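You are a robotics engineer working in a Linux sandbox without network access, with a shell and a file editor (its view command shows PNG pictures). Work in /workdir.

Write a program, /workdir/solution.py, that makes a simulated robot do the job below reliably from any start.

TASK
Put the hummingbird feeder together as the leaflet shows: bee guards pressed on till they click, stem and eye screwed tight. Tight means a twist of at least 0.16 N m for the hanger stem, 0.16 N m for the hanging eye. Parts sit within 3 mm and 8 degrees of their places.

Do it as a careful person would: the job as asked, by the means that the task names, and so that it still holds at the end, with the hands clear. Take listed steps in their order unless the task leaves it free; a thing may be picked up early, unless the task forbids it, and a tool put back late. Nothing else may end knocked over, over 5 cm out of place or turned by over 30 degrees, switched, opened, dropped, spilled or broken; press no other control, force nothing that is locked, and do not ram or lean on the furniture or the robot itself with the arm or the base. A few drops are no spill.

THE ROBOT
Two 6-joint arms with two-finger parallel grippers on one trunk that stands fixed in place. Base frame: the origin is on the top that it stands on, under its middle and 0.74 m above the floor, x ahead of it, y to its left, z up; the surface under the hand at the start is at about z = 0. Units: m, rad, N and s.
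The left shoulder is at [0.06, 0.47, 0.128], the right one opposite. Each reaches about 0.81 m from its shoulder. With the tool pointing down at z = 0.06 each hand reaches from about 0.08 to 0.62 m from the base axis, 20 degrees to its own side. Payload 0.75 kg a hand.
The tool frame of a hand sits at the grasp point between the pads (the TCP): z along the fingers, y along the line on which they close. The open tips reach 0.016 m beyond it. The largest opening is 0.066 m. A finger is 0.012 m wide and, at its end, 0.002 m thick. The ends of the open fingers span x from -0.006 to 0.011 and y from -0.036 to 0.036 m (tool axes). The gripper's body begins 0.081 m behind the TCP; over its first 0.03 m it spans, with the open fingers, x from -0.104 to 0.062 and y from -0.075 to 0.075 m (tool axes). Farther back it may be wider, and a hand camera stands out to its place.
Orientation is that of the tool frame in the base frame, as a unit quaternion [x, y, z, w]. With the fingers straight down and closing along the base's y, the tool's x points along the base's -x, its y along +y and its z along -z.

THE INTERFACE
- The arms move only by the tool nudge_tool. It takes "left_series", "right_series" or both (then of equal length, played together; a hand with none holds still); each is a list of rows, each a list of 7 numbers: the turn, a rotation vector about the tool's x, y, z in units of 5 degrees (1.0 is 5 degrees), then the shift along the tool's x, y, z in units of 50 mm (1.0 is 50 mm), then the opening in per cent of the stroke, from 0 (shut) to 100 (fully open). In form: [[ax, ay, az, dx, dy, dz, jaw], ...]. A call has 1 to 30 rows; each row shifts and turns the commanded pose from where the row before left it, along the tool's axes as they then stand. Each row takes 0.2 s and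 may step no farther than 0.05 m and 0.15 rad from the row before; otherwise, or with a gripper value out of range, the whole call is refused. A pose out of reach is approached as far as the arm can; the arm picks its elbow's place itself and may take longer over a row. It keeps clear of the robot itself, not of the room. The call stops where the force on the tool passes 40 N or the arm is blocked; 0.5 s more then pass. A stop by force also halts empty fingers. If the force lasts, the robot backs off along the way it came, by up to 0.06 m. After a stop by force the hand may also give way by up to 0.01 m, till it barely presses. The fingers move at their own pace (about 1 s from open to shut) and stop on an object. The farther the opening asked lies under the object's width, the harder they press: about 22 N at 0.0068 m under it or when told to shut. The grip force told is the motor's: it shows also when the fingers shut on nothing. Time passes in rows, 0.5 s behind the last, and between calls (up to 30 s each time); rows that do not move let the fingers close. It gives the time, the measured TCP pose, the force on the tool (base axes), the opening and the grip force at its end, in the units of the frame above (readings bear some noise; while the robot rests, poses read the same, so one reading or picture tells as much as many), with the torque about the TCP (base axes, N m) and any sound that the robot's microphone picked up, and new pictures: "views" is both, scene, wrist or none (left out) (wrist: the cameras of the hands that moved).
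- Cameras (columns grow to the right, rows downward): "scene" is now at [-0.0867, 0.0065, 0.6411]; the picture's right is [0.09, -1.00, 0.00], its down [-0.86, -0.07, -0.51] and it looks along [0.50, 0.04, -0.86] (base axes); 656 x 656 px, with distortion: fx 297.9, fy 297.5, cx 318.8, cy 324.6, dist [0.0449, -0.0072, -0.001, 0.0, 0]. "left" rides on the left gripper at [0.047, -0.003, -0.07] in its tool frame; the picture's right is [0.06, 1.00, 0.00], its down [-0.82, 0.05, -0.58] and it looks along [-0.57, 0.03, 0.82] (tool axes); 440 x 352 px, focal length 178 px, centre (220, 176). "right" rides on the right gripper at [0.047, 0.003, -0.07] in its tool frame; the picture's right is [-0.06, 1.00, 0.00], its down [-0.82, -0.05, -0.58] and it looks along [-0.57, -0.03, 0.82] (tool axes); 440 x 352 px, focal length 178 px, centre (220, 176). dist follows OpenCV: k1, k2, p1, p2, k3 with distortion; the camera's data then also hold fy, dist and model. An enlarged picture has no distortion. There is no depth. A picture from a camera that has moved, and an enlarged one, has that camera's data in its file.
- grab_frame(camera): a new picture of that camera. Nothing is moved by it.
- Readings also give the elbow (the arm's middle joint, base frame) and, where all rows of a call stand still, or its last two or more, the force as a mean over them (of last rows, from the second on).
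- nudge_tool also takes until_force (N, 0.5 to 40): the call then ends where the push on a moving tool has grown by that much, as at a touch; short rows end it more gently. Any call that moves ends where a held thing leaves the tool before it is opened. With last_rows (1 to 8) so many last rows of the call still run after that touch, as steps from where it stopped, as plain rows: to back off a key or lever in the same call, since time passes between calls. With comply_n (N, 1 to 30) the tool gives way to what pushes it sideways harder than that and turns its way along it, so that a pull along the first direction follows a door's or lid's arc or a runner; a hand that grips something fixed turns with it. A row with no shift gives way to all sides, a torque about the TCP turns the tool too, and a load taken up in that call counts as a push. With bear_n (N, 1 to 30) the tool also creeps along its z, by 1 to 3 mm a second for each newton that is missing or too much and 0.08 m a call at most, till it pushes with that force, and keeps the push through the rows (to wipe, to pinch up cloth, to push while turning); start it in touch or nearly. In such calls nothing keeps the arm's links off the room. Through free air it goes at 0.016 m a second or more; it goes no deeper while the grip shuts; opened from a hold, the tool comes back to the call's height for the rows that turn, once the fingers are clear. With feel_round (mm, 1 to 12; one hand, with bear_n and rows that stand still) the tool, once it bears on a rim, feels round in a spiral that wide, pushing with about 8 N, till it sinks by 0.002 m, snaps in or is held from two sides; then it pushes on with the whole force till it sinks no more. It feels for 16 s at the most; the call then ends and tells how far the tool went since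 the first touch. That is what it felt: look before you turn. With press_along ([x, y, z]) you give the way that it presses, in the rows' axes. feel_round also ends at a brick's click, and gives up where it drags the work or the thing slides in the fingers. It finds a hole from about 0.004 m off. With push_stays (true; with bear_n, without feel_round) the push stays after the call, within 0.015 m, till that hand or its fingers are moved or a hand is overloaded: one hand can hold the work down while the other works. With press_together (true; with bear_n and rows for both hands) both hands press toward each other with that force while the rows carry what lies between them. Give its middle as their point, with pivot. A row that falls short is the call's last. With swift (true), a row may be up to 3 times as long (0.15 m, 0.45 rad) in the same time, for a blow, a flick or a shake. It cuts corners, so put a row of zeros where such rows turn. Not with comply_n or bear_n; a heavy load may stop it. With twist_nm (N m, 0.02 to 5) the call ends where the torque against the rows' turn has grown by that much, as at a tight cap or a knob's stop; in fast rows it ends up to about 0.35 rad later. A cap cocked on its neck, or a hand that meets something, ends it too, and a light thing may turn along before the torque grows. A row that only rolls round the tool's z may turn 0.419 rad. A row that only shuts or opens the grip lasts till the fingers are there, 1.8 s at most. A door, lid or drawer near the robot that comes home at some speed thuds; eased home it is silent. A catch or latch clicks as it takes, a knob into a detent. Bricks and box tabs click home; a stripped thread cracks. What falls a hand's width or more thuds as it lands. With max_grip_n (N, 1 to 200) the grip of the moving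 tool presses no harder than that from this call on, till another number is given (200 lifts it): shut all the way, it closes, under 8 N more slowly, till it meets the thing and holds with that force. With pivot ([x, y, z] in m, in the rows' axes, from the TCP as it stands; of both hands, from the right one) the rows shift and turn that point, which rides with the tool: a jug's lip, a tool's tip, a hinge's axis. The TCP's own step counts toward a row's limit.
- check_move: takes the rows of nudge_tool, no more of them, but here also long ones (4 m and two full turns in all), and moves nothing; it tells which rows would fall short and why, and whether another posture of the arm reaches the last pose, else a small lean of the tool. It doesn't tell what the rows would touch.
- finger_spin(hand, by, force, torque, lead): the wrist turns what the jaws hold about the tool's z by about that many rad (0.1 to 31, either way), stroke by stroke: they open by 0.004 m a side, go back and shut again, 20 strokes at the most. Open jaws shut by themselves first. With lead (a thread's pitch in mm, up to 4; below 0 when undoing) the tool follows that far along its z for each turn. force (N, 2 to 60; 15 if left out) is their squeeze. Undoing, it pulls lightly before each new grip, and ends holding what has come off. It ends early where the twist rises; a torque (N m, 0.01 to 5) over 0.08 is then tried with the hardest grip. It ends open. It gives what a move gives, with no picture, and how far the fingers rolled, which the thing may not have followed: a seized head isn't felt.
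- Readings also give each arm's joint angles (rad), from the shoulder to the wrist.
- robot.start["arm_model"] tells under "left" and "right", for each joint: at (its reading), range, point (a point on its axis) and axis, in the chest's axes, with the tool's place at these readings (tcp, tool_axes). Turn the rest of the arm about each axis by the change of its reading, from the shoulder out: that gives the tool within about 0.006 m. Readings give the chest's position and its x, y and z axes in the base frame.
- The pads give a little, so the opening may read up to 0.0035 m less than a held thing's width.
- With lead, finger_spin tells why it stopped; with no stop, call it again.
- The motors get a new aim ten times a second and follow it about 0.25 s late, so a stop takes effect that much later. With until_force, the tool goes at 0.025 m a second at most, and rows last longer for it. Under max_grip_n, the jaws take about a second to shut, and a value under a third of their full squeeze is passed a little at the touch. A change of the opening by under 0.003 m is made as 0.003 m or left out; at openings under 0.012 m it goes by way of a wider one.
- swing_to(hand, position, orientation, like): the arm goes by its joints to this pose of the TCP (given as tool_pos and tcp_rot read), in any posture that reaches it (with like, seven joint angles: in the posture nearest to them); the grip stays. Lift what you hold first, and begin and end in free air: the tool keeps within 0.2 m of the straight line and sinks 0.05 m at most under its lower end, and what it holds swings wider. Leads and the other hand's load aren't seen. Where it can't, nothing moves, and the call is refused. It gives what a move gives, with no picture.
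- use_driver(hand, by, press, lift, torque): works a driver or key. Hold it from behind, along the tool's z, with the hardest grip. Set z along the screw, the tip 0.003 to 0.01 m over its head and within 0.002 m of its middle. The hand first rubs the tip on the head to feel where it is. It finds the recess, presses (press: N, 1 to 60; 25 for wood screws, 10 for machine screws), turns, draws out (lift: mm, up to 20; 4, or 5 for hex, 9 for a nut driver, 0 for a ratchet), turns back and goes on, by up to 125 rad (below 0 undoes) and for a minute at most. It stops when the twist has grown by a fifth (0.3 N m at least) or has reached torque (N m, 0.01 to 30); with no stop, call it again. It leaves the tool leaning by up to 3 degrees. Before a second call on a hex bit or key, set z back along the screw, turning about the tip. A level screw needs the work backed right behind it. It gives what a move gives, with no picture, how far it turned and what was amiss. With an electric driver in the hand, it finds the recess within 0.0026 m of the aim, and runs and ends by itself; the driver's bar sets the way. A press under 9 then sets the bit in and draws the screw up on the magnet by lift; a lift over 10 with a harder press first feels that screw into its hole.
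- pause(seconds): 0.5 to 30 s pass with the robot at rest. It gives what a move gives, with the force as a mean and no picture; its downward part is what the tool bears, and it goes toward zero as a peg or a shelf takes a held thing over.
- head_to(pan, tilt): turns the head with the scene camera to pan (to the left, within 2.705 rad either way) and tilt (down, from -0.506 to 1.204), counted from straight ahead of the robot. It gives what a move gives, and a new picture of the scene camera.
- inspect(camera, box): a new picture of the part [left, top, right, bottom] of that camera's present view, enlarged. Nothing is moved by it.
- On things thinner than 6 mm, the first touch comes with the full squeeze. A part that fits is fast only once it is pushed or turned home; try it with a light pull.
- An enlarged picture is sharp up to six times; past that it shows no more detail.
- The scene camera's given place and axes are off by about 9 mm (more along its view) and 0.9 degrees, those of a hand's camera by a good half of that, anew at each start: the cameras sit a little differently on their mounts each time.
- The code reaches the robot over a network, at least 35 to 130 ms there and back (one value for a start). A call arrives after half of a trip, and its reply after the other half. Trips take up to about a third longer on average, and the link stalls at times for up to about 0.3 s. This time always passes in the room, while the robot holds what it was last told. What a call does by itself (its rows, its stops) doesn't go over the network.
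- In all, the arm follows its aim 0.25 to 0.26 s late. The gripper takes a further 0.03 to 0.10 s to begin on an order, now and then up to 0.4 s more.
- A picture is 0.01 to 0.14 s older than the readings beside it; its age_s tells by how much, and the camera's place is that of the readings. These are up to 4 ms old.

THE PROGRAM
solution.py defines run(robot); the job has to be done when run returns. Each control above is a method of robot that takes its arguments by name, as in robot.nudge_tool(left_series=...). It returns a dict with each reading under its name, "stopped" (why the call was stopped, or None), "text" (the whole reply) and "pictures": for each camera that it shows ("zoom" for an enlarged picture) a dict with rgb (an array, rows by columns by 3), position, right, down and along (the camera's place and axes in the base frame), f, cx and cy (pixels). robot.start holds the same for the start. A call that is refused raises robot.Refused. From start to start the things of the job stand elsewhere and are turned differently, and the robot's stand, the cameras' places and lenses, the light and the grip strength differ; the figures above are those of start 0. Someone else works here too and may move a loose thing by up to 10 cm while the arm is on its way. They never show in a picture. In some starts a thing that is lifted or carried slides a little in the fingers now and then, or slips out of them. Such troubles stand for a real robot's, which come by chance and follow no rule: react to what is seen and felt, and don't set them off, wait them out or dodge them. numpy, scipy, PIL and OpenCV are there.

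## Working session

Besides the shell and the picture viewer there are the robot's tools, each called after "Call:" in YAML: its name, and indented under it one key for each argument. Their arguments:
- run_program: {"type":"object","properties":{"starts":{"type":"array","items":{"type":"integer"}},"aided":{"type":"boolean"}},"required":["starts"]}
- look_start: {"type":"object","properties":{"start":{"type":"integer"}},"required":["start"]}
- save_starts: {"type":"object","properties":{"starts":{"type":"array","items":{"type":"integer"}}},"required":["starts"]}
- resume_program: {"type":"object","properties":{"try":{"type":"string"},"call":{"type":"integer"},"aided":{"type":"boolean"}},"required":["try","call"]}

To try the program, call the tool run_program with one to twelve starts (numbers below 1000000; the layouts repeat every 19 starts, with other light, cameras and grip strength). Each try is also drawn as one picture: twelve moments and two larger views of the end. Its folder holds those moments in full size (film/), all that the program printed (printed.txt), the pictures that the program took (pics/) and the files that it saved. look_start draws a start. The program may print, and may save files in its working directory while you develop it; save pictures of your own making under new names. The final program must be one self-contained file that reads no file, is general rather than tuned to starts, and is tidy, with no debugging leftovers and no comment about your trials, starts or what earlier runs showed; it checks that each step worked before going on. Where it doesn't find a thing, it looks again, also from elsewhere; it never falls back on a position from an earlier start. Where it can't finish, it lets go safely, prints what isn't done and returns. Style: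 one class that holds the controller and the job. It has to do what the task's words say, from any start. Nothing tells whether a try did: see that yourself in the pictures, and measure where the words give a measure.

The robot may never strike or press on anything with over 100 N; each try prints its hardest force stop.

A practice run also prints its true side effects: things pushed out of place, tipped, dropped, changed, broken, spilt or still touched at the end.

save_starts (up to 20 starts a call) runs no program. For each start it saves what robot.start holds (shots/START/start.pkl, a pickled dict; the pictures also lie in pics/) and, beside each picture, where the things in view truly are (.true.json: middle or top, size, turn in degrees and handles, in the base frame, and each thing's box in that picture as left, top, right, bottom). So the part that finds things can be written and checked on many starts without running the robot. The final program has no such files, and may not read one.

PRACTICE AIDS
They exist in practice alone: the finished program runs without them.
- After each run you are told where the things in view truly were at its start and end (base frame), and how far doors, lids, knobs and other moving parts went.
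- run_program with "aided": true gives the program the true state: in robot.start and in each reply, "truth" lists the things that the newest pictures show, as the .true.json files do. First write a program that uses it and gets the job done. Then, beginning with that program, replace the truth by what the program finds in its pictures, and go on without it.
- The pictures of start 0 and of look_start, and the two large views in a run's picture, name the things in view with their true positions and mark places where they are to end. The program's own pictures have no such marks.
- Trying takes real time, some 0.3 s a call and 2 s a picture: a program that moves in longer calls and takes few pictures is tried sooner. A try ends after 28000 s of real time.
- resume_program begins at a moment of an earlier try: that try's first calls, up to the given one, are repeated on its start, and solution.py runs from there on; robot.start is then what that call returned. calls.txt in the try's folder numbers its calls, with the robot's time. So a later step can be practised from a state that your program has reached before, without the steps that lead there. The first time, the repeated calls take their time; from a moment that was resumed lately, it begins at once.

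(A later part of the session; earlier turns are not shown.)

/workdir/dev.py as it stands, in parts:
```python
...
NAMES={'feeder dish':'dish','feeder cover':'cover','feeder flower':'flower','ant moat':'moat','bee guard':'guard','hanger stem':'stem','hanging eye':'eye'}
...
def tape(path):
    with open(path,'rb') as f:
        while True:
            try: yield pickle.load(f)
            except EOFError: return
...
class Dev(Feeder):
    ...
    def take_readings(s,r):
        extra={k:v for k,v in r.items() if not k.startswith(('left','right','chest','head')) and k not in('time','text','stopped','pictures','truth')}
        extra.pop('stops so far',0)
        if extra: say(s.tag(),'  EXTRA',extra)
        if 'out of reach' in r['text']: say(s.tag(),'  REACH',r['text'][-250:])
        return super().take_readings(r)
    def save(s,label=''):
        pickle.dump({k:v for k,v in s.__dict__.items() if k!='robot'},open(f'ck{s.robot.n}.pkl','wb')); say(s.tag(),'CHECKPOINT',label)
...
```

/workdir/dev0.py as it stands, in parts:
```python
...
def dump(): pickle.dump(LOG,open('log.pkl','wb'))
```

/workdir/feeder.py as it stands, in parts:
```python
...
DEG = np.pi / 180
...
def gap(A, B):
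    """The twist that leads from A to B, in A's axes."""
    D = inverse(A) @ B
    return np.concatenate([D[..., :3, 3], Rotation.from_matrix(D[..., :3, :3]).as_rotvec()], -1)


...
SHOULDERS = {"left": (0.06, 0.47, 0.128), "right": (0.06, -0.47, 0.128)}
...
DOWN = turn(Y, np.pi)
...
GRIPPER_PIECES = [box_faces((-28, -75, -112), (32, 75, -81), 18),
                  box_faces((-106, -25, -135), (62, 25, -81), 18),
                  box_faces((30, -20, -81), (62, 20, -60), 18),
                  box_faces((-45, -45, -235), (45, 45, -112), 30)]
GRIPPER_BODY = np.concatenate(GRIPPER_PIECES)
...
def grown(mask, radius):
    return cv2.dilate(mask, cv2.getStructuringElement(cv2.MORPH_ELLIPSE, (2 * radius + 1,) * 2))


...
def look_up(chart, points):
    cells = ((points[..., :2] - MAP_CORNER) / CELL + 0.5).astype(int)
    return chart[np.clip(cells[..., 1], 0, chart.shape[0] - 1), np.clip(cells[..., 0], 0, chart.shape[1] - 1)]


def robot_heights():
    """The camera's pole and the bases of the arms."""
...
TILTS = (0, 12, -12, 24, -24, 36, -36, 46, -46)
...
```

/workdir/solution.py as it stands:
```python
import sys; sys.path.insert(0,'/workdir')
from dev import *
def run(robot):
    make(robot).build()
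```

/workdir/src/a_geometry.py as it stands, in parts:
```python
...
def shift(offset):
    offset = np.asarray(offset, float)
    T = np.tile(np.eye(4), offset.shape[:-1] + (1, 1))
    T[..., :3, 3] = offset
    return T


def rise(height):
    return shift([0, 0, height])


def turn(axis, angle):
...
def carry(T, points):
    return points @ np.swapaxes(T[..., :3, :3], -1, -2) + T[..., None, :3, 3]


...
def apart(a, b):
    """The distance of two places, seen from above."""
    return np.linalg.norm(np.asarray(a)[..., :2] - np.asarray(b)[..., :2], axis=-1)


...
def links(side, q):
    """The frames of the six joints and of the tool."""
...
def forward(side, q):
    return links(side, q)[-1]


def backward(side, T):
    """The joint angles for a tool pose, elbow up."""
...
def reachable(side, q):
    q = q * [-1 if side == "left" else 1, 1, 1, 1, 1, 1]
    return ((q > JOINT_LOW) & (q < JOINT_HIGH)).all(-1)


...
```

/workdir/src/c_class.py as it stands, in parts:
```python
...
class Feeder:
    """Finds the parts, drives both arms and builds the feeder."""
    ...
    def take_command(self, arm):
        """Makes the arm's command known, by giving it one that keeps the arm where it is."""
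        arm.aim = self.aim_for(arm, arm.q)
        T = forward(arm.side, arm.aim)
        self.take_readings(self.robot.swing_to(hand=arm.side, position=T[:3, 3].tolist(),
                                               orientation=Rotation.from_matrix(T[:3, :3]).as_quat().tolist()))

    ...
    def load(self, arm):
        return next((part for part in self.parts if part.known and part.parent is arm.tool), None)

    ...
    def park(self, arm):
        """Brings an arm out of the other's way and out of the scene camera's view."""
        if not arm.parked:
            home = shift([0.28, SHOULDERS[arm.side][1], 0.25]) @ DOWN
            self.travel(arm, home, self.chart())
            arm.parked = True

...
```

```bash
cd /workdir && cat > t1.py <<'E'
from dev import *
import sys
f,a,b=sys.argv[1],int(sys.argv[2]),int(sys.argv[3])
for name,kw,r,n in tape(f'runs/{f}/tape.pkl'):
    if a<=n<=b and isinstance(r,dict):
        tr={NAMES.get(t['name']):t for t in r.get('truth',[]) if t['centre'][2]>0.02 or 'dish' in t['name']}
        s=' '.join(f"{k}:{tr[k]['yaw']:.0f}@{tr[k]['centre'][0]*1000:.0f},{tr[k]['centre'][1]*1000:.0f},{tr[k]['centre'][2]*1000:.0f}" for k in ('dish','cover','stem','eye') if k in tr)
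        side=[h for h in ('left','right') if h+'_series' in kw]
        x=''
        if side:
            h=side[0]; x=f"{h[0]} rows {len(kw[h+'_series'])} q5 {r[h+'_joint angles'][-1]} w {r[h+'_width']} F {r[h+'_contact_force']} T {r[h+'_ft_torque']} {kw.get('twist_nm','')} {'STOP' if r['stopped'] else ''}"
        print(n,name[:7],x,'|',s)
E
python3 t1.py 022_start8 482 490; python3 t1.py 022_start8 516 531;  python3 t1.py 022_start8 325 349
```

```text
482 grab_fr  | cover:-163@265,12,44 stem:15@264,13,96 eye:-84@265,13,155
483 nudge_t r rows 5 q5 -0.813 w 0.0483 F [-0.8, 0.4, -0.3] T [-0.04, -0.01, 0.03]   | cover:-163@265,12,43 stem:15@264,13,96 eye:-84@264,13,155
484 nudge_t r rows 3 q5 -0.803 w 0.0483 F [0.8, 2.0, 0.9] T [0.0, 0.05, 0.01]   | cover:-163@265,12,44 stem:15@264,13,96 eye:-84@265,13,155
485 nudge_t r rows 3 q5 -0.799 w 0.0483 F [0.2, -1.5, -1.1] T [0.0, 0.03, 0.02]   | cover:-163@265,12,44 stem:15@264,13,96 eye:-84@265,13,155
486 nudge_t r rows 3 q5 -0.798 w 0.0483 F [-0.2, 1.0, 0.0] T [0.02, 0.0, 0.0]   | cover:-163@265,12,44 stem:15@264,13,96 eye:-84@265,13,155
487 nudge_t r rows 3 q5 -0.798 w 0.0483 F [-0.4, -1.4, -0.5] T [0.05, 0.04, 0.01]   | cover:-163@265,12,44 stem:15@264,13,96 eye:-84@265,13,155
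488 nudge_t r rows 3 q5 -0.798 w 0.0483 F [0.1, 2.3, 0.6] T [0.0, -0.02, 0.02]   | cover:-163@265,12,44 stem:15@264,13,96 eye:-84@265,13,155
489 nudge_t r rows 1 q5 -0.798 w 0.0144 F [1.4, 2.9, 0.1] T [0.06, -0.09, 0.01]   | cover:-163@264,12,43 stem:16@264,12,96 eye:-84@264,12,155
490 nudge_t l rows 3 q5 0.967 w 0.066 F [0.9, -0.3, 1.1] T [0.0, -0.02, 0.01]   | cover:-163@264,12,43 stem:16@264,12,96 eye:-84@264,12,155
516 nudge_t r rows 2 q5 1.016 w 0.066 F [0.1, 0.9, 13.0] T [0.17, -0.1, -0.02]   | cover:164@264,13,43 stem:-17@264,13,96 eye:-116@264,13,155
517 grab_fr  | cover:164@264,13,43 stem:-17@264,13,96 eye:-116@264,13,155
518 nudge_t l rows 1 q5 2.625 w 0.0483 F [0.7, -1.7, 1.0] T [0.05, -0.04, 0.0]   | cover:164@264,13,43 stem:-17@264,13,96 eye:-116@264,13,155
519 nudge_t l rows 2 q5 2.634 w 0.0483 F [-0.4, 1.1, -0.1] T [-0.03, -0.05, -0.05]   | cover:164@264,13,44 stem:-17@264,13,96 eye:-116@264,13,155
520 nudge_t l rows 2 q5 2.637 w 0.0483 F [0.1, 1.0, 1.0] T [0.03, 0.02, -0.01]   | cover:164@264,12,44 stem:-17@264,13,96 eye:-116@264,13,155
521 nudge_t l rows 2 q5 2.648 w 0.0483 F [-0.8, 1.7, 0.1] T [0.04, 0.0, -0.03]   | cover:164@264,12,44 stem:-17@264,13,96 eye:-116@264,13,155
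522 nudge_t l rows 2 q5 2.662 w 0.0483 F [-0.5, 2.9, -0.5] T [0.0, 0.02, -0.04]   | cover:164@264,12,44 stem:-17@264,13,96 eye:-116@264,13,155
523 nudge_t l rows 2 q5 2.672 w 0.0483 F [-2.4, 4.2, -1.2] T [-0.01, 0.0, -0.02]   | cover:164@264,12,44 stem:-17@264,13,96 eye:-116@264,13,155
524 nudge_t l rows 1 q5 2.672 w 0.0195 F [-1.2, 1.7, 0.7] T [0.05, 0.01, 0.05]   | cover:165@264,13,44 stem:-17@264,13,96 eye:-116@264,13,155
525 nudge_t l rows 30 q5 2.379 w 0.0195 F [0.2, -0.5, 2.1] T [0.04, -0.05, -0.04] 0.23 STOP | cover:162@265,13,44 stem:-20@265,14,96 eye:-126@266,14,155
526 nudge_t l rows 3 q5 2.386 w 0.0486 F [0.6, -1.1, -1.3] T [0.02, 0.03, -0.02]   | cover:162@265,13,43 stem:-20@265,14,96 eye:-126@265,14,155
527 nudge_t r rows 3 q5 1.044 w 0.066 F [-0.1, 0.1, -1.1] T [0.05, -0.04, 0.0]   | cover:162@265,13,44 stem:-20@265,14,96 eye:-126@265,14,155
528 nudge_t r rows 5 q5 1.073 w 0.066 F [2.2, 2.4, -0.5] T [0.02, -0.03, 0.0]   | cover:162@265,13,44 stem:-20@265,14,96 eye:-126@265,14,155
529 swing_t  | cover:162@265,13,44 stem:-20@265,14,96 eye:-126@265,14,155
530 grab_fr  | cover:162@265,13,44 stem:-20@265,14,96 eye:-126@265,14,155
531 nudge_t l rows 3 q5 2.391 w 0.0486 F [0.2, 1.4, -1.6] T [-0.01, -0.01, -0.05]   | cover:162@265,13,44 stem:-20@265,14,96 eye:-126@265,14,155
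325 nudge_t l rows 17 q5 -0.447 w 0.0234 F [0.7, -0.8, 2.1] T [0.07, 0.16, -0.16] 0.07 STOP | dish:-34@255,9,32 cover:-100@256,9,44 stem:112@255,9,96
326 grab_fr  | dish:-34@255,9,32 cover:-100@256,9,44 stem:112@255,9,96
327 nudge_t l rows 3 q5 -0.442 w 0.0384 F [-0.7, -0.7, -0.6] T [-0.02, -0.05, -0.02]   | dish:-34@255,9,32 cover:-100@256,9,44 stem:112@255,9,96
328 nudge_t l rows 1 q5 -0.351 w 0.0384 F [0.4, -0.7, -1.0] T [-0.03, 0.0, -0.01]   | dish:-34@255,9,32 cover:-100@256,9,44 stem:112@255,9,96
329 nudge_t r rows 14 q5 1.124 w 0.0657 F [-2.7, -2.5, -0.7] T [0.0, -0.02, 0.04]   | dish:-34@255,9,32 cover:-100@256,9,44 stem:112@255,9,96
330 nudge_t r rows 7 q5 1.08 w 0.0657 F [0.4, 0.8, 0.7] T [-0.07, 0.03, 0.0]   | dish:-34@255,9,32 cover:-100@256,9,44 stem:112@255,9,96
331 nudge_t r rows 4 q5 1.049 w 0.0657 F [1.1, -0.1, 3.8] T [-0.09, 0.09, 0.0]   | dish:-34@255,9,32 cover:-100@256,9,44 stem:112@255,9,96
332 nudge_t r rows 1 q5 1.049 w 0.0657 F [1.2, 0.5, 12.4] T [0.08, 0.14, 0.05]   | dish:-34@255,9,32 cover:-100@256,9,44 stem:112@255,9,96
333 grab_fr  | dish:-34@255,9,32 cover:-100@256,9,44 stem:112@255,9,96
334 nudge_t l rows 1 q5 -0.431 w 0.0384 F [0.3, -1.1, -1.0] T [0.0, 0.04, 0.01]   | dish:-34@255,9,32 cover:-100@256,9,44 stem:112@255,9,96
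335 nudge_t l rows 3 q5 -0.435 w 0.0384 F [0.2, -1.4, 0.6] T [0.02, 0.02, 0.01]   | dish:-34@255,9,32 cover:-100@256,9,44 stem:112@255,9,96
336 nudge_t l rows 2 q5 -0.431 w 0.0384 F [-0.7, 1.4, -0.3] T [-0.04, -0.05, -0.04]   | dish:-34@255,9,32 cover:-100@256,9,44 stem:112@255,9,96
337 nudge_t l rows 2 q5 -0.429 w 0.0384 F [-0.9, 2.7, -0.6] T [0.0, 0.0, 0.03]   | dish:-34@255,9,32 cover:-100@256,9,44 stem:112@255,9,96
338 nudge_t l rows 2 q5 -0.429 w 0.0384 F [-1.0, 3.4, 0.2] T [0.06, 0.01, -0.05]   | dish:-34@255,9,32 cover:-100@256,9,44 stem:112@255,9,96
339 nudge_t l rows 2 q5 -0.426 w 0.0384 F [-1.1, 3.9, 0.1] T [-0.05, -0.03, -0.05]   | dish:-34@255,9,32 cover:-100@256,9,44 stem:112@255,9,96
340 nudge_t l rows 1 q5 -0.426 w 0.0234 F [-1.0, 1.2, 0.4] T [0.04, 0.0, 0.03]   | dish:-34@255,9,32 cover:-100@256,9,44 stem:112@256,9,96
341 nudge_t l rows 30 q5 -1.319 w 0.0234 F [-0.7, 0.1, 0.3] T [-0.05, -0.06, 0.0] 0.23 STOP | dish:-47@265,14,32 cover:-114@266,14,44 stem:65@266,14,96
342 nudge_t l rows 3 q5 -1.312 w 0.0384 F [0.3, 0.2, -1.6] T [0.0, 0.03, -0.03]   | dish:-47@265,14,32 cover:-114@266,14,43 stem:65@265,14,96
343 nudge_t r rows 3 q5 1.066 w 0.0657 F [-0.1, -0.8, -1.0] T [0.03, 0.0, -0.01]   | dish:-47@265,14,32 cover:-114@266,14,44 stem:65@265,14,96
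344 nudge_t r rows 5 q5 1.089 w 0.0657 F [-0.4, 0.2, -1.6] T [0.03, -0.02, 0.0]   | dish:-47@265,14,32 cover:-114@266,14,44 stem:65@265,14,96
345 swing_t  | dish:-47@265,14,32 cover:-114@266,14,44 stem:65@265,14,96
346 grab_fr  | dish:-47@265,14,32 cover:-114@266,14,44 stem:65@265,14,96
347 nudge_t l rows 4 q5 -1.311 w 0.0384 F [-0.7, 1.0, -2.2] T [-0.02, -0.02, -0.01]   | dish:-47@265,14,32 cover:-114@266,14,44 stem:65@265,14,96
348 nudge_t l rows 6 q5 -1.312 w 0.0384 F [-1.3, 4.2, -0.5] T [-0.03, -0.02, 0.01]   | dish:-47@265,14,32 cover:-114@266,14,44 stem:65@265,14,96
349 swing_t  | dish:-47@265,14,32 cover:-114@266,14,44 stem:65@265,14,96
```

```bash
cd /workdir && grep -E '^\[(33[3-9]|47[6-9]|48[0-9]|45[89]|51[7-9]|52[0-4]) ' runs/022_start8/dev.txt | grep -v '^chest\|^head\|joints allow\|EXTRA' | cut -c1-200; grep -c '  go ' runs/022_start8/dev.txt; python3 - <<'E'
import sys; sys.path.insert(0,'/workdir')
from dev import *
for name,kw,r,n in tape('runs/022_start8/tape.pkl'):
    if n in (484,485,488): print(n,r['text'][:900] if n==485 else r['right_tool_pos'], np.round(kw['right_series'],3))
E
```

```text
[333 483s]   obs left z1.0 cover1 True share 0.89/633 d [-0.09 -0.07  0.12] [-0.1  0.1  0. ] err [ 1.3 -2.4 -0.1] tilt 0
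[333 483s] track 0.0 ('cover', [0.256, 0.009, 0.044], -100.0, 0) ('stem', [0.255, 0.009, 0.096], 112.0, 0)
[335 485s]   go l 2 [259   3  81] e [ 1.2 -3.4  7.3] dq [ -1  -3 -19   0  10  -6] F [0.2, -1.4, 0.6]
[336 486s]   go l 1 [258   7  81] e [ 0.4 -0.   7.2] dq [  1 -14   0   0   3  -5] F [-0.7, 1.4, -0.3]
[337 487s]   go l 1 [258   7  81] e [ 0.3 -0.5  9.3] dq [  0 -17  -2   1   5  -1] F [-0.9, 2.7, -0.6]
[338 488s]   go l 1 [258   6  81] e [ 0.3 -1.1  9.9] dq [  0 -17  -4   0   5   0] F [-1.0, 3.4, 0.2]
[339 489s]   go l 1 [258   6  78] e [ 0.8 -1.4  9.2] dq [  1 -15  -5  -2   3  -4] F [-1.1, 3.9, 0.1]
[458 666s] steady right left
[459 668s] steady RAISED RuntimeError('there is no free way')
[459 668s] screw_tight RAISED RuntimeError('there is no free way')
[459 668s] FREE HANDS
[476 694s] steady left right
[478 699s]   go l 14 [382  95 110] e [-2.8  0.6  0.1] dq [-4 -5  6  6  3  2] F [-2.7, 1.8, -0.7]
[479 701s]   go l 6 [326  52  54] e [-1.4 -1.1  0.9] dq [-4 -2  0  1  0  1] F [1.0, -0.2, 0.1]
[480 702s]   go l 3 [327  51  47] e [-0.2 -2.3  6.4] dq [ -2 -11  -1  -6   1   0] F [-0.3, 0.1, 4.7]
[481 703s] steady -> [-2.75 -2.65 -2.55 -2.45 -2.35 -2.25 -2.15 -2.05 -1.95 -1.85 w [66.0, 48.3]
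[482 703s]   obs right z1.0 cover1 True share 0.95/528 d [ 0.58 -0.53  0.09] [-0.   0.   0.1] err [-0.2 -2.4  0. ] tilt 0
[482 703s] track 0.1 ('cover', [0.265, 0.012, 0.044], -163.0, 0) ('stem', [0.264, 0.013, 0.096], 15.0, 0) ('eye', [0.265, 0.013, 0.155], -84.0, 0)
[484 706s]   go r 2 [263   9 161] e [-0.7  1.3  8.3] dq [  2 -15  -1   0  -6 -12] F [0.8, 2.0, 0.9]
[485 708s]   go r 2 [263   6 161] e [-0.  -1.6  8.6] dq [ -1 -15  -3   1   8  -9] F [0.2, -1.5, -1.1]
[486 709s]   go r 2 [261   8 160] e [-1.9  0.4  8. ] dq [  2 -16   1   3  -1  -8] F [-0.2, 1.0, 0.0]
[487 710s]   go r 2 [264   7 161] e [ 0.6 -0.4  8.3] dq [ -1 -16   1  -1  -2  -8] F [-0.4, -1.4, -0.5]
[488 711s]   go r 2 [264   8 161] e [ 0.4 -0.4  8.3] dq [ -1 -15  -2   1   1  -7] F [0.1, 2.3, 0.6]
[489 713s] screw_tight RAISED RuntimeError('the fingers have missed the eye')
[489 713s] FREE HANDS
[517 756s]   obs left z1.0 cover1 True share 0.95/535 d [ 0.39 -0.22  0.05] [-0.  -0.   0.1] err [ 0.8 -3.3  0.9] tilt 0
[517 756s] track 0.1 ('cover', [0.264, 0.013, 0.043], 164.0, 0) ('stem', [0.264, 0.013, 0.096], -17.0, 0) ('eye', [0.264, 0.013, 0.155], -116.0, 0)
[519 758s]   go l 1 [264   8 159] e [ 0.9 -0.6  7. ] dq [  1 -13  -1   0  -5  -9] F [-0.4, 1.1, -0.1]
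[520 759s]   go l 1 [263   9 160] e [ 0.2 -0.1  9. ] dq [  0 -18   1  -1  -4  -4] F [0.1, 1.0, 1.0]
[521 760s]   go l 1 [264   8 160] e [ 0.2 -0.3 10.3] dq [  0 -19  -3   1  -1  -9] F [-0.8, 1.7, 0.1]
[522 761s]   go l 1 [264  10 158] e [ 0.2  0.8 10.6] dq [ -1 -20  -2   4   3 -15] F [-0.5, 2.9, -0.5]
[523 762s]   go l 1 [263   9 156] e [-0.2  0.3 10. ] dq [  0 -20   0   0   0 -12] F [-2.4, 4.2, -1.2]
264
484 [0.2637, 0.0163, 0.1602] [[ 0.08  0.04 -0.21 -0.08  0.05  0.01 73.58]
 [ 0.01  0.09  0.05 -0.04  0.02  0.08 73.58]
 [ 0.    0.   -0.   -0.   -0.    0.   73.58]]
485 time: 707.5
left_tool_pos: [0.3206, 0.0519, 0.044]
left_tcp_rot: [-0.252, 0.856, -0.147, -0.427]
left_contact_force: [0.2, -0.9, 12.9]
left_ft_torque: [-0.25, 0.0, -0.02]
left_width: 0.066
left_grip_force: 0.1
left_joint angles: [0.691, 0.744, 0.0, 1.337, 0.902, 1.463, 0.967]
left_elbow: [0.25, 0.312, 0.3088]
right_tool_pos: [0.2644, 0.0134, 0.1605]
right_tcp_rot: [0.838, -0.544, 0.032, -0.012]
right_contact_force: [0.2, -1.5, -1.1]
right_ft_torque: [0.0, 0.03, 0.02]
right_width: 0.0483
right_grip_force: 0.0
right_joint angles: [1.197, 0.623, 0.0, 0.871, -0.068, 1.637, -0.799]
right_elbow: [0.1421, -0.2622, 0.3372]
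right joints allow a turn about the tool's z of: [3.84, -2.269]
chest position: [-0.0001, -0.0001, 0.1279]
chest axes: [[1.0, 0.0, 0.0001], [0.0, 1.0, 0.0], [-0.0001, 0.0, 1.0]]
head pan, tilt: [0.0, 1.051] [[ 0.01 -0.07 -0.01  0.04 -0.02 -0.08 73.58]
 [-0.09  0.09  0.15  0.06 -0.04  0.09 73.58]
 [ 0.   -0.   -0.    0.    0.    0.   73.58]]
488 [0.2648, 0.0146, 0.1602] [[ 0.02 -0.07 -0.11 -0.04  0.05 -0.05 73.58]
 [-0.1   0.09  0.04 -0.    0.02  0.08 73.58]
 [-0.    0.   -0.   -0.    0.    0.   73.58]]
```

```bash
cd /workdir && python3 - <<'E'
import sys; sys.path.insert(0,'/workdir')
from dev import *
for name,kw,r,n in tape('runs/022_start8/tape.pkl'):
    if (322<=n<=328 or 340<=n<=349 or 454<=n<=463 or 472<=n<=476) and isinstance(r,dict) and 'left_tool_pos' in r:
        h='right' if 472<=n<=476 else 'left'
        rows=np.array(kw.get(h+'_series',[[0]*7]))
        print(n,name,kw.get('hand',''),r[h+'_tool_pos'],r[h+'_joint angles'],'F',r[h+'_contact_force'][2],'dz cmd %.1f'%(-rows[:,5].sum()*50),kw.get('position',''),(r['stopped'] or '')[:160])
E
grep -E '^\[(34[6-9]|35[0-3]|46[0-9]|47[0-3]) ' runs/022_start8/dev.txt | grep '  go' | cut -c1-150
```

```text
322 nudge_tool  [0.2527, 0.0045, 0.0733] [1.185, 0.576, 0.0, 1.244, -0.017, 1.323, 2.508] F -0.5 dz cmd -0.0  
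323 nudge_tool  [0.2524, 0.005, 0.0735] [1.185, 0.576, 0.0, 1.244, -0.016, 1.326, 2.519] F -0.4 dz cmd -0.0  
324 nudge_tool  [0.2524, 0.0049, 0.0734] [1.185, 0.576, 0.0, 1.244, -0.016, 1.325, 2.519] F 4.3 dz cmd -9.2  
325 nudge_tool  [0.253, 0.0071, 0.0729] [1.182, 0.576, 0.0, 1.246, -0.017, 1.332, -0.447] F 2.1 dz cmd -0.0  stopped in row 11 (left hand): the torque grew by the amount asked; the commanded pose is now the measured one
327 nudge_tool  [0.2525, 0.0066, 0.0758] [1.182, 0.571, 0.0, 1.246, -0.016, 1.332, -0.442] F -0.6 dz cmd 14.1  
328 nudge_tool  [0.2529, 0.0058, 0.0788] [1.182, 0.565, 0.0, 1.244, -0.014, 1.33, -0.351] F -1.0 dz cmd -0.0  
340 nudge_tool  [0.2539, 0.0065, 0.0774] [1.175, 0.574, 0.0, 1.236, -0.002, 1.342, -0.426] F 0.4 dz cmd -0.0  
341 nudge_tool  [0.263, 0.011, 0.0773] [1.159, 0.574, 0.0, 1.234, -0.01, 1.346, -1.319] F 0.3 dz cmd -0.0  stopped in row 19 (left hand): the torque grew by the amount asked; the commanded pose is now the measured one
342 nudge_tool  [0.2633, 0.0109, 0.0803] [1.159, 0.567, 0.0, 1.234, -0.012, 1.347, -1.312] F -1.6 dz cmd 14.3  
343 nudge_tool  [0.2634, 0.0106, 0.0808] [1.159, 0.567, 0.0, 1.232, -0.012, 1.347, -1.312] F -1.5 dz cmd 0.0  
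344 nudge_tool  [0.2635, 0.0105, 0.0813] [1.159, 0.567, 0.0, 1.232, -0.012, 1.347, -1.312] F -0.4 dz cmd 0.0  
345 swing_to right [0.2635, 0.0103, 0.0816] [1.159, 0.567, 0.0, 1.232, -0.012, 1.347, -1.312] F -0.8 dz cmd 0.0 [0.32250723295326034, -0.06127512869287098, 0.10125481426455787] 
347 nudge_tool  [0.2644, 0.0098, 0.1038] [1.159, 0.534, 0.0, 1.213, -0.016, 1.374, -1.311] F -2.2 dz cmd 24.4  
348 nudge_tool  [0.2626, 0.0111, 0.186] [1.161, 0.506, 0.0, 0.984, -0.014, 1.625, -1.312] F -0.5 dz cmd 67.9  
349 swing_to left [0.2622, 0.0115, 0.1861] [1.161, 0.506, 0.0, 0.984, -0.014, 1.628, -1.312] F -0.9 dz cmd 0.0 [0.26261202143616047, 0.01107241020162638, 0.20035208300745183] 
454 nudge_tool  [0.2639, 0.0059, 0.1525] [1.154, 0.534, 0.0, 1.049, 0.009, 1.545, 0.581] F -0.8 dz cmd -0.0  
455 nudge_tool  [0.2638, 0.0061, 0.1523] [1.154, 0.534, 0.0, 1.051, 0.01, 1.545, 0.581] F 9.7 dz cmd -15.3  
456 nudge_tool  [0.2636, 0.0056, 0.1521] [1.154, 0.532, 0.0, 1.052, 0.012, 1.539, -0.042] F 0.3 dz cmd -0.0  stopped in row 4 (left hand): the torque grew by the amount asked; the commanded pose is now the measured one
458 nudge_tool  [0.2639, 0.0053, 0.1602] [1.154, 0.517, 0.0, 1.052, 0.01, 1.536, -0.03] F 0.9 dz cmd 14.6  
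459 nudge_tool  [0.2633, 0.0051, 0.1604] [1.154, 0.517, 0.0, 1.052, 0.014, 1.536, 2.754] F -0.3 dz cmd -0.0  
460 nudge_tool  [0.2625, 0.0053, 0.164] [1.154, 0.51, 0.0, 1.052, 0.017, 1.536, 2.765] F -1.9 dz cmd 8.3  
461 nudge_tool  [0.2623, 0.0045, 0.1817] [1.154, 0.506, 0.0, 0.998, 0.019, 1.583, 2.779] F -1.6 dz cmd 11.2  
462 nudge_tool  [0.2615, 0.0062, 0.2023] [1.154, 0.506, 0.0, 0.93, 0.019, 1.651, 2.779] F -2.1 dz cmd 20.0  
463 swing_to left [0.2618, 0.0056, 0.2025] [1.154, 0.506, 0.0, 0.93, 0.019, 1.646, 2.779] F 1.3 dz cmd 0.0 [0.26128980586007855, 0.006673157221449795, 0.21690466012889945] 
472 nudge_tool  [0.2678, 0.0118, 0.15] [1.185, 0.635, 0.0, 0.883, -0.056, 1.628, -0.833] F 1.4 dz cmd -0.0  
473 nudge_tool  [0.2678, 0.0118, 0.15] [1.185, 0.637, 0.0, 0.883, -0.056, 1.628, -0.833] F 4.2 dz cmd -6.8  
474 nudge_tool  [0.2689, 0.0124, 0.1498] [1.185, 0.637, 0.0, 0.881, -0.058, 1.627, -0.794] F 4.5 dz cmd -0.0  stopped in row 2 (right hand): the torque grew by the amount asked; the commanded pose is now the measured one
476 nudge_tool  [0.268, 0.0117, 0.1537] [1.183, 0.63, 0.0, 0.881, -0.056, 1.63, -0.799] F -1.7 dz cmd 16.1  
[347 504s]   go l 3 [267   9 105] e [ 0.7 -0.8 10.1] dq [  0 -20   0   2  -2   0] F [-0.7, 1.0, -2.2]
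[348 505s]   go l 5 [266  10 187] e [-0.6  1.3 12.2] dq [  0 -26   3   0  -3  -2] F [-1.3, 4.2, -0.5]
[350 510s]   go r 14 [ 280 -470  251] e [-0.3 -0.1  0.6] dq [ 3 -2  0 -4  1  8] F [1.2, 0.6, 1.1]
[351 514s]   go l 14 [152 144  61] e [ 0.8 -1.   0.2] dq [ 4  1 -3 -4 -2  8] F [1.3, -2.4, -0.3]
[353 516s]   go l 5 [152 144  22] e [ 0.8 -1.1  0.5] dq [-1  1 -4  5  0 -3] F [1.0, -0.9, 1.0]
[461 670s]   go l 2 [265   4 183] e [-0.2 -0.8  5.7] dq [  0  -4 -11  -2   6 -13] F [-0.3, 2.2, -1.6]
[462 671s]   go l 2 [265   5 204] e [-1.   0.   6.3] dq [ -1 -10  -4  -3   1 -14] F [-1.5, 1.7, -2.1]
[465 680s]   go l 17 [279 471 250] e [-0.8  1.4  0.2] dq [ 4  1 -1  3  5  7] F [1.6, -0.2, 0.9]
[467 686s]   go r 19 [265   4 212] e [-1.2  0.1 -0.2] dq [ 2  1  0  0  3 -1] F [-1.1, -3.0, -1.5]
[469 688s]   go r 5 [269   5 154] e [ 3.2  0.3 -0. ] dq [-5  3 -5  0 -3  1] F [1.9, 4.0, 1.1]
[471 689s]   go r 1 [267   5 153] e [0.7 0.4 0.5] dq [ 1  0 -1 -4 -2  1] F [-0.8, -0.9, 0.1]
```

```bash
cd /workdir && ls; ls runs; grep -l check_move runs/*/solution.py; grep -h "REACH" runs/022_start12/dev.txt | head -4; grep -B3 -A1 "REACH" runs/022_start12/dev.txt | head -24 | cut -c1-200; python3 - <<'E'
import sys; sys.path.insert(0,'/workdir')
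from dev import *
for name,kw,r,n in tape('runs/022_start12/tape.pkl'):
    if isinstance(r,dict) and 'out of reach' in r.get('text',''):
        t=r['text']; i=t.index('out of reach'); print(n,t[i:i+260].replace('\n',' | '), r['right_joint angles'],r['right_tool_pos'])
        if n>346: break
E
```

```text
__pycache__
ba.pkl
ba.py
dev.py
dev0.py
feeder.py
fing.py
kc.py
kin.py
kreg.py
lagview.py
lagview2.py
mk.sh
mont.py
pics
runs
shots
solution.py
src
src_old1
start0
t1.py
t2.py
v
vis.py
002_start12
003_start12
004_start12
005_start12
006_start12
013_start12
013_start8
014_start12
015_start12
016_start12
017_start12
018_start12
019_start12
020_start12
021_start12
022_start12
022_start8
[174 280s]   REACH et the robot's body; short by 0.012 m and 0.0 rad)
[184 294s]   REACH et the robot's body; short by 0.003 m and 0.0 rad)
[345 539s]   REACH is at the shoulder); short by 0.005 m and 0.0 rad)
[348 542s]   REACH is at the shoulder); short by 0.007 m and 0.0 rad)
[171 276s]   go l 16 [281 471 249] e [ 0.6  1.2 -1.2] dq [ 7  2  2 -1 -3  8] F [0.9, 0.7, 1.5]
[172 278s]   go r 9 [ 183 -337   58] e [0.7 1.3 0.1] dq [-1  4 -3  5 -1 -5] F [0.0, -0.1, 0.4]
[173 278s]   obs right z1.0 flower5 True share 1.00/86 d [-1.75 -0.29  0.3 ] [-0.   0.   0.1] err [10.7  9.  -0.7] tilt 0
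[174 280s]   REACH et the robot's body; short by 0.012 m and 0.0 rad)
right joints allow a turn about the tool's z of: [2.269, -3.665]
--
[181 290s] pick right flower5 [ 181 -339   18]/168
[182 293s]   go r 9 [ 182 -338   58] e [ 0.2  0.9 -0.1] dq [ 6  0  0 -1 -5  5] F [1.0, -0.2, 1.2]
[183 293s]   obs right z1.0 flower5 True share 0.99/86 d [0.03 0.19 0.31] [-0.   0.  -0.1] err [10.6  9.2 -0.7] tilt 0
[184 294s]   REACH et the robot's body; short by 0.003 m and 0.0 rad)
right joints allow a turn about the tool's z of: [2.269, -3.665]
--
[342 535s] FREE HANDS
[343 536s] withdraw right
[344 537s]   go r 3 [ 418 -129   78] e [1.6 1.2 8.2] dq [  0  -9 -16   0   7  -1] F [0.1, 0.1, -1.7]
[345 539s]   REACH is at the shoulder); short by 0.005 m and 0.0 rad)
right joints allow a turn about the tool's z of: [2.967, -3.142]
--
[346 540s] withdraw RAISED RuntimeError('a pose is out of reach')
[346 540s] FREE HANDS
[347 541s] withdraw right
[348 542s]   REACH is at the shoulder); short by 0.007 m and 0.0 rad)
right joints allow a turn about the tool's z of: [2.967, -3.142]
--
174 out of reach, approached as far as the arm can: row 3 (row 3: the arm would meet the robot's body; short by 0.012 m and 0.0 rad) | right joints allow a turn about the tool's z of: [2.269, -3.665] | chest position: [-0.0, 0.0001, 0.1278] | chest axes: [[1.0, 0.0, 0.0 [0.618, -0.29, 0.0, 2.571, 0.211, 1.044, 0.649] [0.1735, -0.3448, 0.0434]
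184 out of reach, approached as far as the arm can: row 2 (row 2: the arm would meet the robot's body; short by 0.003 m and 0.0 rad) | right joints allow a turn about the tool's z of: [2.269, -3.665] | chest position: [-0.0, 0.0001, 0.1278] | chest axes: [[1.0, 0.0, 0.0 [0.621, -0.316, 0.0, 2.566, 0.202, 1.072, 0.661] [0.1722, -0.3464, 0.0494]
345 out of reach, approached as far as the arm can: row 3 (row 3: joint 5 at its end (1 is at the shoulder); short by 0.005 m and 0.0 rad) | right joints allow a turn about the tool's z of: [2.967, -3.142] | chest position: [-0.0, 0.0001, 0.1278] | chest axes: [[1.0, 0. [0.726, 0.993, 0.0, 0.464, 0.073, 2.189, 0.08] [0.4149, -0.1385, 0.1012]
348 out of reach, approached as far as the arm can: row 2 (row 2: joint 5 at its end (1 is at the shoulder); short by 0.007 m and 0.0 rad) | right joints allow a turn about the tool's z of: [2.967, -3.142] | chest position: [-0.0, 0.0001, 0.1278] | chest axes: [[1.0, 0. [0.726, 0.991, 0.0, 0.478, 0.075, 2.189, 0.082] [0.4135, -0.1397, 0.0994]
```

```bash
cd /workdir && cat > solution.py <<'E'
import sys; sys.path.insert(0,'/workdir')
from dev import *
def run(robot):
    s=Feeder(robot)
    for a in s.arms: s.take_command(a)
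    for a in s.arms: s.park(a)
    arm=s.arms[1]; rng=np.random.default_rng(0); out=[]
    T0=forward('right',arm.aim)
    while len(out)<900:
        if len(out)<550:
            r=rng.uniform(0.11,0.25); b=rng.uniform(-1.0,1.3); p=np.array(SHOULDERS['right'])+[r*np.cos(b),r*np.sin(b),0]
        else:
            r=rng.uniform(0.06,0.2); b=rng.uniform(-1.8,0.6); p=np.array([r*np.cos(b),r*np.sin(b),0])
        p[2]=rng.uniform(0.012,0.06)
        T=shift(p)@turn(Z,rng.uniform(-np.pi,np.pi))@DOWN@turn(Y,rng.choice(TILTS)*DEG)
        q=backward('right',T)
        if not reachable('right',q): continue
        qs=np.linspace(backward('right',T0),q,9); poses=forward('right',qs)
        st=gap(poses[:-1],poses[1:]); rows=np.c_[st[:,3:]/(5*DEG),st[:,:3]/0.05,np.full(8,100)]
        try: t=robot.check_move(right_series=rows.tolist())
        except robot.Refused as e: print(e); continue
        if len(out)<2: print({k:v for k,v in t.items()})
        out.append((q,T,t['text']))
    pickle.dump(out,open('/workdir/selfcol.pkl','wb'))
E
```

```text
(no output)
```

Call:
run_program:
  starts: [12]
  aided: true

```text
start 12: the program ran to its end; ended at 133 s after 904 calls; force stops 0; side effects: none; picture: runs/023_start12/film.png
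truly, at the start (base frame, m): feeder dish middle [0.372, 0.002, 0.032], turned -87.0 degrees; feeder cover middle [0.392, 0.373, 0.014], turned 134.0 degrees; feeder flower middle [0.186, -0.172, 0.008], turned 58.0 degrees; feeder flower middle [0.343, -0.305, 0.008], turned -41.0 degrees; feeder flower middle [0.167, -0.347, 0.008], turned 135.0 degrees; feeder flower middle [0.554, 0.107, 0.008], turned 37.0 degrees; feeder flower middle [0.416, -0.405, 0.008], turned 171.0 degrees; ant moat middle [0.362, 0.176, 0.012], turned 17.0 degrees; bee guard middle [0.342, -0.484, 0.008], turned 166.0 degrees; bee guard middle [0.262, -0.12, 0.008], turned 22.0 degrees; bee guard middle [0.295, 0.126, 0.008], turned -169.0 degrees; bee guard middle [0.363, -0.216, 0.008], turned -50.0 degrees; bee guard middle [0.418, -0.33, 0.008], turned 18.0 degrees; hanger stem middle [0.406, -0.135, 0.01], turned 35.0 degrees; hanging eye middle [0.449, -0.248, 0.008], turned -120.0 degrees; hummingbird feeder leaflet middle [0.651, -0.261, 0.133], turned -96.0 degrees
truly, at the end (base frame, m): feeder dish middle [0.372, 0.002, 0.032], turned -87.0 degrees; feeder cover middle [0.392, 0.373, 0.014], turned 134.0 degrees; feeder flower middle [0.186, -0.172, 0.008], turned 58.0 degrees; feeder flower middle [0.343, -0.305, 0.008], turned -41.0 degrees; feeder flower middle [0.167, -0.347, 0.008], turned 135.0 degrees; feeder flower middle [0.554, 0.107, 0.008], turned 37.0 degrees; feeder flower middle [0.416, -0.405, 0.008], turned 171.0 degrees; ant moat middle [0.362, 0.176, 0.012], turned 17.0 degrees; bee guard middle [0.342, -0.484, 0.008], turned 166.0 degrees; bee guard middle [0.262, -0.12, 0.008], turned 22.0 degrees; bee guard middle [0.295, 0.126, 0.008], turned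 -169.0 degrees; bee guard middle [0.363, -0.216, 0.008], turned -50.0 degrees; bee guard middle [0.418, -0.33, 0.008], turned 18.0 degrees; hanger stem middle [0.406, -0.135, 0.01], turned 35.0 degrees; hanging eye middle [0.449, -0.248, 0.008], turned -120.0 degrees
ize': [0.026, 0.026, 0.088], 'yaw': 35.0, 'tilt': 96, 'foot_top_z': [-0.008, 0.028]}, {'name': 'hanging eye', 'centre': [0.449, -0.248, 0.008], 'size': [0.037, 0.022, 0.05], 'yaw': -120.0, 'tilt': 104, 'foot_top_z': [-0.009, 0.025]}], 'pictures': {}}
{'stopped': None, 'text': 'every row is in reach', 'every row is in reach': '', 'truth': [{'name': 'feeder dish', 'centre': [0.372, 0.002, 0.032], 'size': [0.158, 0.154, 0.064], 'yaw': -87.0, 'tilt': 0, 'foot_top_z': [0.0, 0.064]}, {'name': 'feeder cover', 'centre': [0.392, 0.373, 0.014], 'size': [0.209, 0.209, 0.029], 'yaw': 134.0, 'tilt': 0, 'foot_top_z': [-0.001, 0.028]}, {'name': 'feeder flower', 'centre': [0.186, -0.172, 0.008], 'size': [0.035, 0.033, 0.015], 'yaw': 58.0, 'tilt': 0, 'foot_top_z': [0.0, 0.015]}, {'name': 'feeder flower', 'centre': [0.343, -0.305, 0.008], 'size': [0.035, 0.033, 0.015], 'yaw': -41.0, 'tilt': 0, 'foot_top_z': [0.0, 0.015]}, {'name': 'feeder flower', 'centre': [0.167, -0.347, 0.008], 'size': [0.035, 0.033, 0.015], 'yaw': 135.0, 'tilt': 0, 'foot_top_z': [0.0, 0.015]}, {'name': 'feeder flower', 'centre': [0.554, 0.107, 0.008], 'size': [0.035, 0.033, 0.015], 'yaw': 37.0, 'tilt': 0, 'foot_top_z': [0.0, 0.015]}, {'name': 'feeder flower', 'centre': [0.416, -0.405, 0.008], 'size': [0.035, 0.033, 0.015], 'yaw': 171.0, 'tilt': 0, 'foot_top_z': [0.0, 0.015]}, {'name': 'ant moat', 'centre': [0.362, 0.176, 0.012], 'size': [0.052, 0.052, 0.024], 'yaw': 17.0, 'tilt': 0, 'foot_top_z': [0.0, 0.024]}, {'name': 'bee guard', 'centre': [0.342, -0.484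, 0.008], 'size': [0.016, 0.016, 0.016], 'yaw': 166.0, 'tilt': 0, 'foot_top_z': [0.0, 0.016]}, {'name': 'bee guard', 'centre': [0.262, -0.12, 0.008], 'size': [0.016, 0.016, 0.016], 'yaw': 22.0, 'tilt': 0, 'foot_top_z': [0.0, 0.016]}, {'name': 'bee guard', 'centre': [0.295, 0.126, 0.008], 'size': [0.016, 0.016, 0.016], 'yaw': -169.0, 'tilt': 0, 'foot_top_z': [0.0, 0.016]}, {'name': 'bee guard', 'centre': [0.363, -0.216, 0.008], 'size': [0.016, 0.016, 0.016], 'yaw': -50.0, 'tilt': 0, 'foot_top_z': [0.0, 0.016]}, {'name': 'bee guard', 'centre': [0.418, -0.33, 0.008], 'size': [0.016, 0.016, 0.016], 'yaw': 18.0, 'tilt': 0, 'foot_top_z': [0.0, 0.016]}, {'name': 'hanger stem', 'centre': [0.406, -0.135, 0.01], 'size': [0.026, 0.026, 0.088], 'yaw': 35.0, 'tilt': 96, 'foot_top_z': [-0.008, 0.028]}, {'name': 'hanging eye', 'centre': [0.449, -0.248, 0.008], 'size': [0.037, 0.022, 0.05], 'yaw': -120.0, 'tilt': 104, 'foot_top_z': [-0.009, 0.025]}], 'pictures': {}}
```

```bash
cd /workdir && cat > t2.py <<'E'
from dev import *
import re,collections
D=pickle.load(open('selfcol.pkl','rb'))
print(collections.Counter(re.sub(r'[\d.]+','#',t)[:90] for _,_,t in D).most_common(8))
q=np.array([d[0] for d in D]); T=np.array([d[1] for d in D]); bad=np.array(['row 8' in d[2] for d in D]); anyb=np.array(['every row' not in d[2] for d in D])
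print(bad[:550].mean(),bad[550:].mean(),(anyb&~bad).sum())
S=np.array(SHOULDERS['right'])
A=slice(0,550)
def report(name,f,bad):
    lo=f[bad].max() ; print(name,'worst bad %.3f'%lo,'good below it %d of %d'%((f[~bad]<lo).sum(),(~bad).sum()),'least good %.3f'%f[~bad].min(), 'pct bad',np.round(np.percentile(f[bad],[90,97,99]),3))
for back in (0,0.03,0.05,0.075,0.1,0.13,0.16):
    report('axis %.2f'%back,apart((T[A]@rise(-back))[:,:3,3],S),bad[A])
report('body',apart(carry(T[A],GRIPPER_BODY),S).min(1),bad[A])
for k in range(4): report('piece%d'%k,apart(carry(T[A],GRIPPER_PIECES[k]),S).min(1),bad[A])
from PIL import Image,ImageDraw
im=Image.new('RGB',(1400,700),'white'); d=ImageDraw.Draw(im)
for k in range(len(D)):
    p=(T[k]@rise(-0.1))[:3,3]; o=(S if k<550 else np.zeros(3)); x0=0 if k<550 else 700
    u,v=x0+350-(p[1]-o[1])*1100,500-(p[0]-o[0])*1100
    c='red' if bad[k] else 'green'
    d.ellipse([u-2,v-2,u+2,v+2],fill=c); e=-T[k][:3,0]; d.line([u,v,u-e[1]*10,v-e[0]*10],fill=c)
for x0 in (0,700): d.ellipse([x0+350-203,500-203,x0+350+203,500+203],outline='blue')
im.save('v/a.png')
E
python3 t2.py
```

```text
[('every row is in reach', 697), ("right hand would fall short: row # (row #: the arm would meet the robot's body; short by #", 105), ("right hand would fall short: row #, # (row #: the arm would meet the robot's body; short b", 79), ("right hand would fall short: row #, #, # (row #: the arm would meet the robot's body; shor", 19)]
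0.1781818181818182 0.02 98
axis 0.00 worst bad 0.246 good below it 425 of 452 least good 0.110 pct bad [0.2  0.22 0.23]
axis 0.03 worst bad 0.226 good below it 329 of 452 least good 0.099 pct bad [0.19 0.21 0.22]
axis 0.05 worst bad 0.212 good below it 273 of 452 least good 0.094 pct bad [0.18 0.2  0.21]
axis 0.07 worst bad 0.201 good below it 232 of 452 least good 0.090 pct bad [0.18 0.19 0.2 ]
axis 0.10 worst bad 0.199 good below it 211 of 452 least good 0.090 pct bad [0.18 0.19 0.19]
axis 0.13 worst bad 0.219 good below it 273 of 452 least good 0.095 pct bad [0.19 0.2  0.2 ]
axis 0.16 worst bad 0.239 good below it 329 of 452 least good 0.092 pct bad [0.2  0.21 0.22]
body worst bad 0.125 good below it 232 of 452 least good 0.008 pct bad [0.1  0.11 0.11]
piece0 worst bad 0.156 good below it 310 of 452 least good 0.015 pct bad [0.12 0.14 0.15]
piece1 worst bad 0.161 good below it 275 of 452 least good 0.008 pct bad [0.14 0.15 0.15]
piece2 worst bad 0.223 good below it 383 of 452 least good 0.062 pct bad [0.17 0.2  0.21]
piece3 worst bad 0.165 good below it 279 of 452 least good 0.023 pct bad [0.13 0.14 0.14]
```

View /workdir/v/a.png

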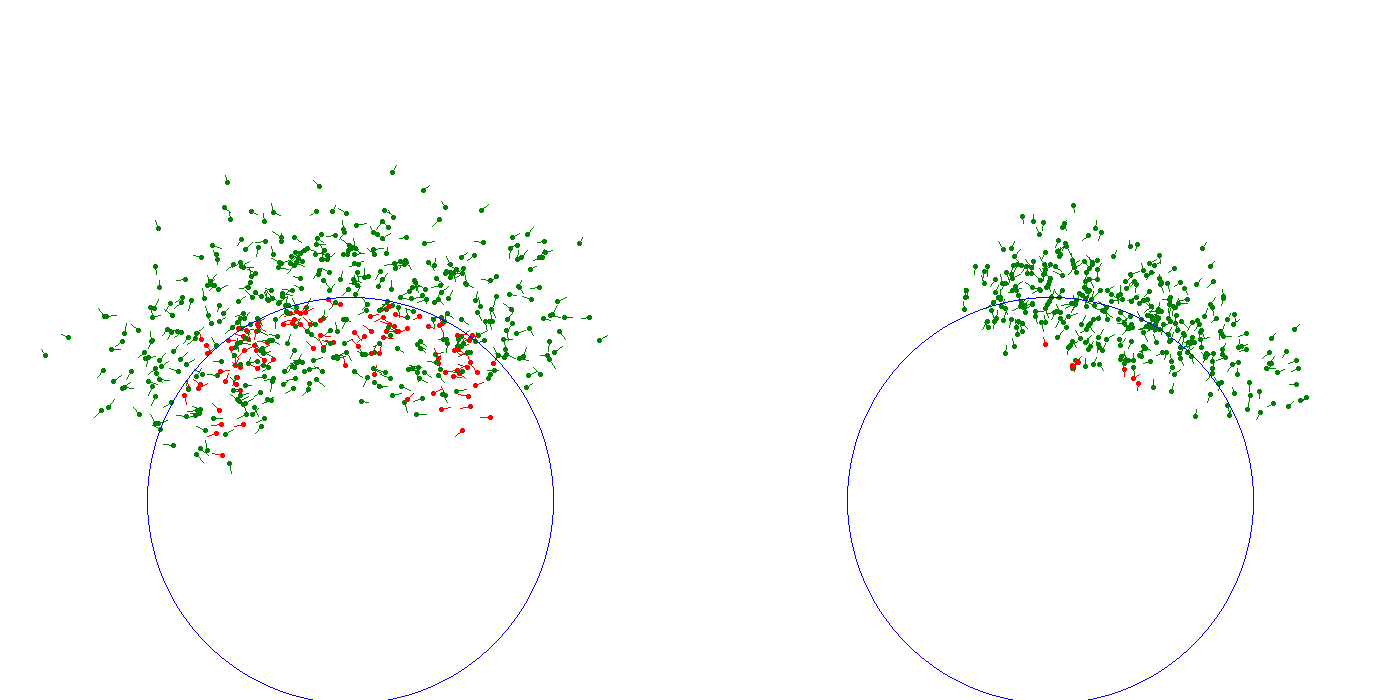

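```bash
cd /workdir && cat >> t2.py <<'E'
res=[]
for x in np.arange(-0.12,0.07,0.01):
  for z in np.arange(-0.16,-0.05,0.01):
    f=apart(carry(T[A],np.array([[x,0,z]]))[:,0],S); g=apart((T[A]@rise(-0.1))[:,:3,3],S)
    for r0 in (0.0,0.11,0.12,0.13,0.14):
        m=g>r0; b=bad[A]&m
        thr=f[b].max(); res.append(((f[m&~bad[A]]<thr).sum()+(~m&~bad[A]).sum(),round(x,2),round(z,2),r0,round(thr,3)))
print(sorted(res)[:10])
s=Record(); fixed=robot_heights(); wide=grown(fixed,4)+6*MM
pts=carry(T,GRIPPER_BODY); ok=(pts[...,2]>look_up(wide,pts)).all(-1)
pts=carry(links('right',q)[2],FOREARM_BODY); ok&=(pts[...,2]>look_up(wide,pts)).all(-1)
print('chart-clear & bad: base',(ok&bad)[:550].sum(),'pole',(ok&bad)[550:].sum(),'clear&good',(ok&~bad)[:550].sum())
f=apart(carry(T,np.array([[-0.08,0,-0.1]]))[:,0],S); g=apart((T@rise(-0.1))[:,:3,3],S)
print(np.sort(f[ok&bad])[-10:]); print('old rule good',(ok&~bad&(g>0.185))[:550].sum())
for thr in(0.13,0.14,0.15): print(thr,(ok&~bad&(f>thr))[:550].sum(),(ok&bad&(f>thr)).sum())
E
python3 t2.py | tail -7
```

```text
[(np.int64(173), np.float64(-0.02), np.float64(-0.07), 0.0, np.float64(0.191)), (np.int64(173), np.float64(-0.02), np.float64(-0.07), 0.11, np.float64(0.191)), (np.int64(173), np.float64(-0.02), np.float64(-0.07), 0.12, np.float64(0.191)), (np.int64(173), np.float64(-0.02), np.float64(-0.07), 0.13, np.float64(0.191)), (np.int64(173), np.float64(-0.02), np.float64(-0.07), 0.14, np.float64(0.191)), (np.int64(182), np.float64(-0.02), np.float64(-0.06), 0.0, np.float64(0.193)), (np.int64(182), np.float64(-0.02), np.float64(-0.06), 0.11, np.float64(0.193)), (np.int64(182), np.float64(-0.02), np.float64(-0.06), 0.12, np.float64(0.193)), (np.int64(182), np.float64(-0.02), np.float64(-0.06), 0.13, np.float64(0.193)), (np.int64(182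), np.float64(-0.02), np.float64(-0.06), 0.14, np.float64(0.193))]
chart-clear & bad: base 67 pole 5 clear&good 349
[0.23 0.24 0.24 0.24 0.25 0.4  0.4  0.43 0.49 0.51]
old rule good 277
0.13 334 66
0.14 325 64
0.15 318 58
```

```bash
cd /workdir && cat > t2.py <<'E'
from dev import *
D=pickle.load(open('selfcol.pkl','rb'))
q=np.array([d[0] for d in D]); T=np.array([d[1] for d in D]); bad=np.array(['every row' not in d[2] and ('8 (' in d[2].split('(')[0]+'(') for d in D])
S=np.array(SHOULDERS['right']); A=slice(0,550)
print(bad[A].sum(),bad[550:].sum(), sum('every row' not in d[2] for d in D))
for nm,A,S in (('base',slice(0,550),S),('pole',slice(550,900),np.zeros(3))):
  res=[]
  for x in np.arange(-0.1,0.07,0.02):
   for y in (0,0.02,0.04,0.06):
    for z in np.arange(-0.16,-0.02,0.01):
      P=carry(T[A],np.array([[x,y,z],[x,-y,z]]))
      for top in (9,0.15,0.1,0.06):
        f=np.hypot(apart(P,S),np.maximum(P[...,2]-top,0)).min(1); thr=f[bad[A]].max()
        res.append((int((f[~bad[A]]<thr).sum()),round(float(x),2),y,round(float(z),2),top,round(float(thr),3)))
  print(nm,sorted(res)[:8])
E
python3 t2.py
```

```text
196 7 203
base [(67, -0.02, 0, -0.07, 0.06, 0.195), (75, -0.02, 0, -0.08, 0.06, 0.199), (75, -0.02, 0, -0.07, 0.1, 0.191), (75, -0.02, 0, -0.07, 0.15, 0.191), (75, -0.02, 0, -0.07, 9, 0.191), (83, 0.0, 0, -0.1, 0.06, 0.203), (84, -0.02, 0, -0.06, 0.1, 0.193), (84, -0.02, 0, -0.06, 0.15, 0.193)]
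pole [(3, 0.0, 0.02, -0.03, 0.1, 0.088), (3, 0.0, 0.02, -0.03, 0.15, 0.088), (3, 0.0, 0.02, -0.03, 9, 0.088), (3, 0.0, 0.02, -0.02, 0.06, 0.081), (3, 0.0, 0.02, -0.02, 0.1, 0.081), (3, 0.0, 0.02, -0.02, 0.15, 0.081), (3, 0.0, 0.02, -0.02, 9, 0.081), (4, 0.0, 0.02, -0.04, 0.1, 0.095)]
```

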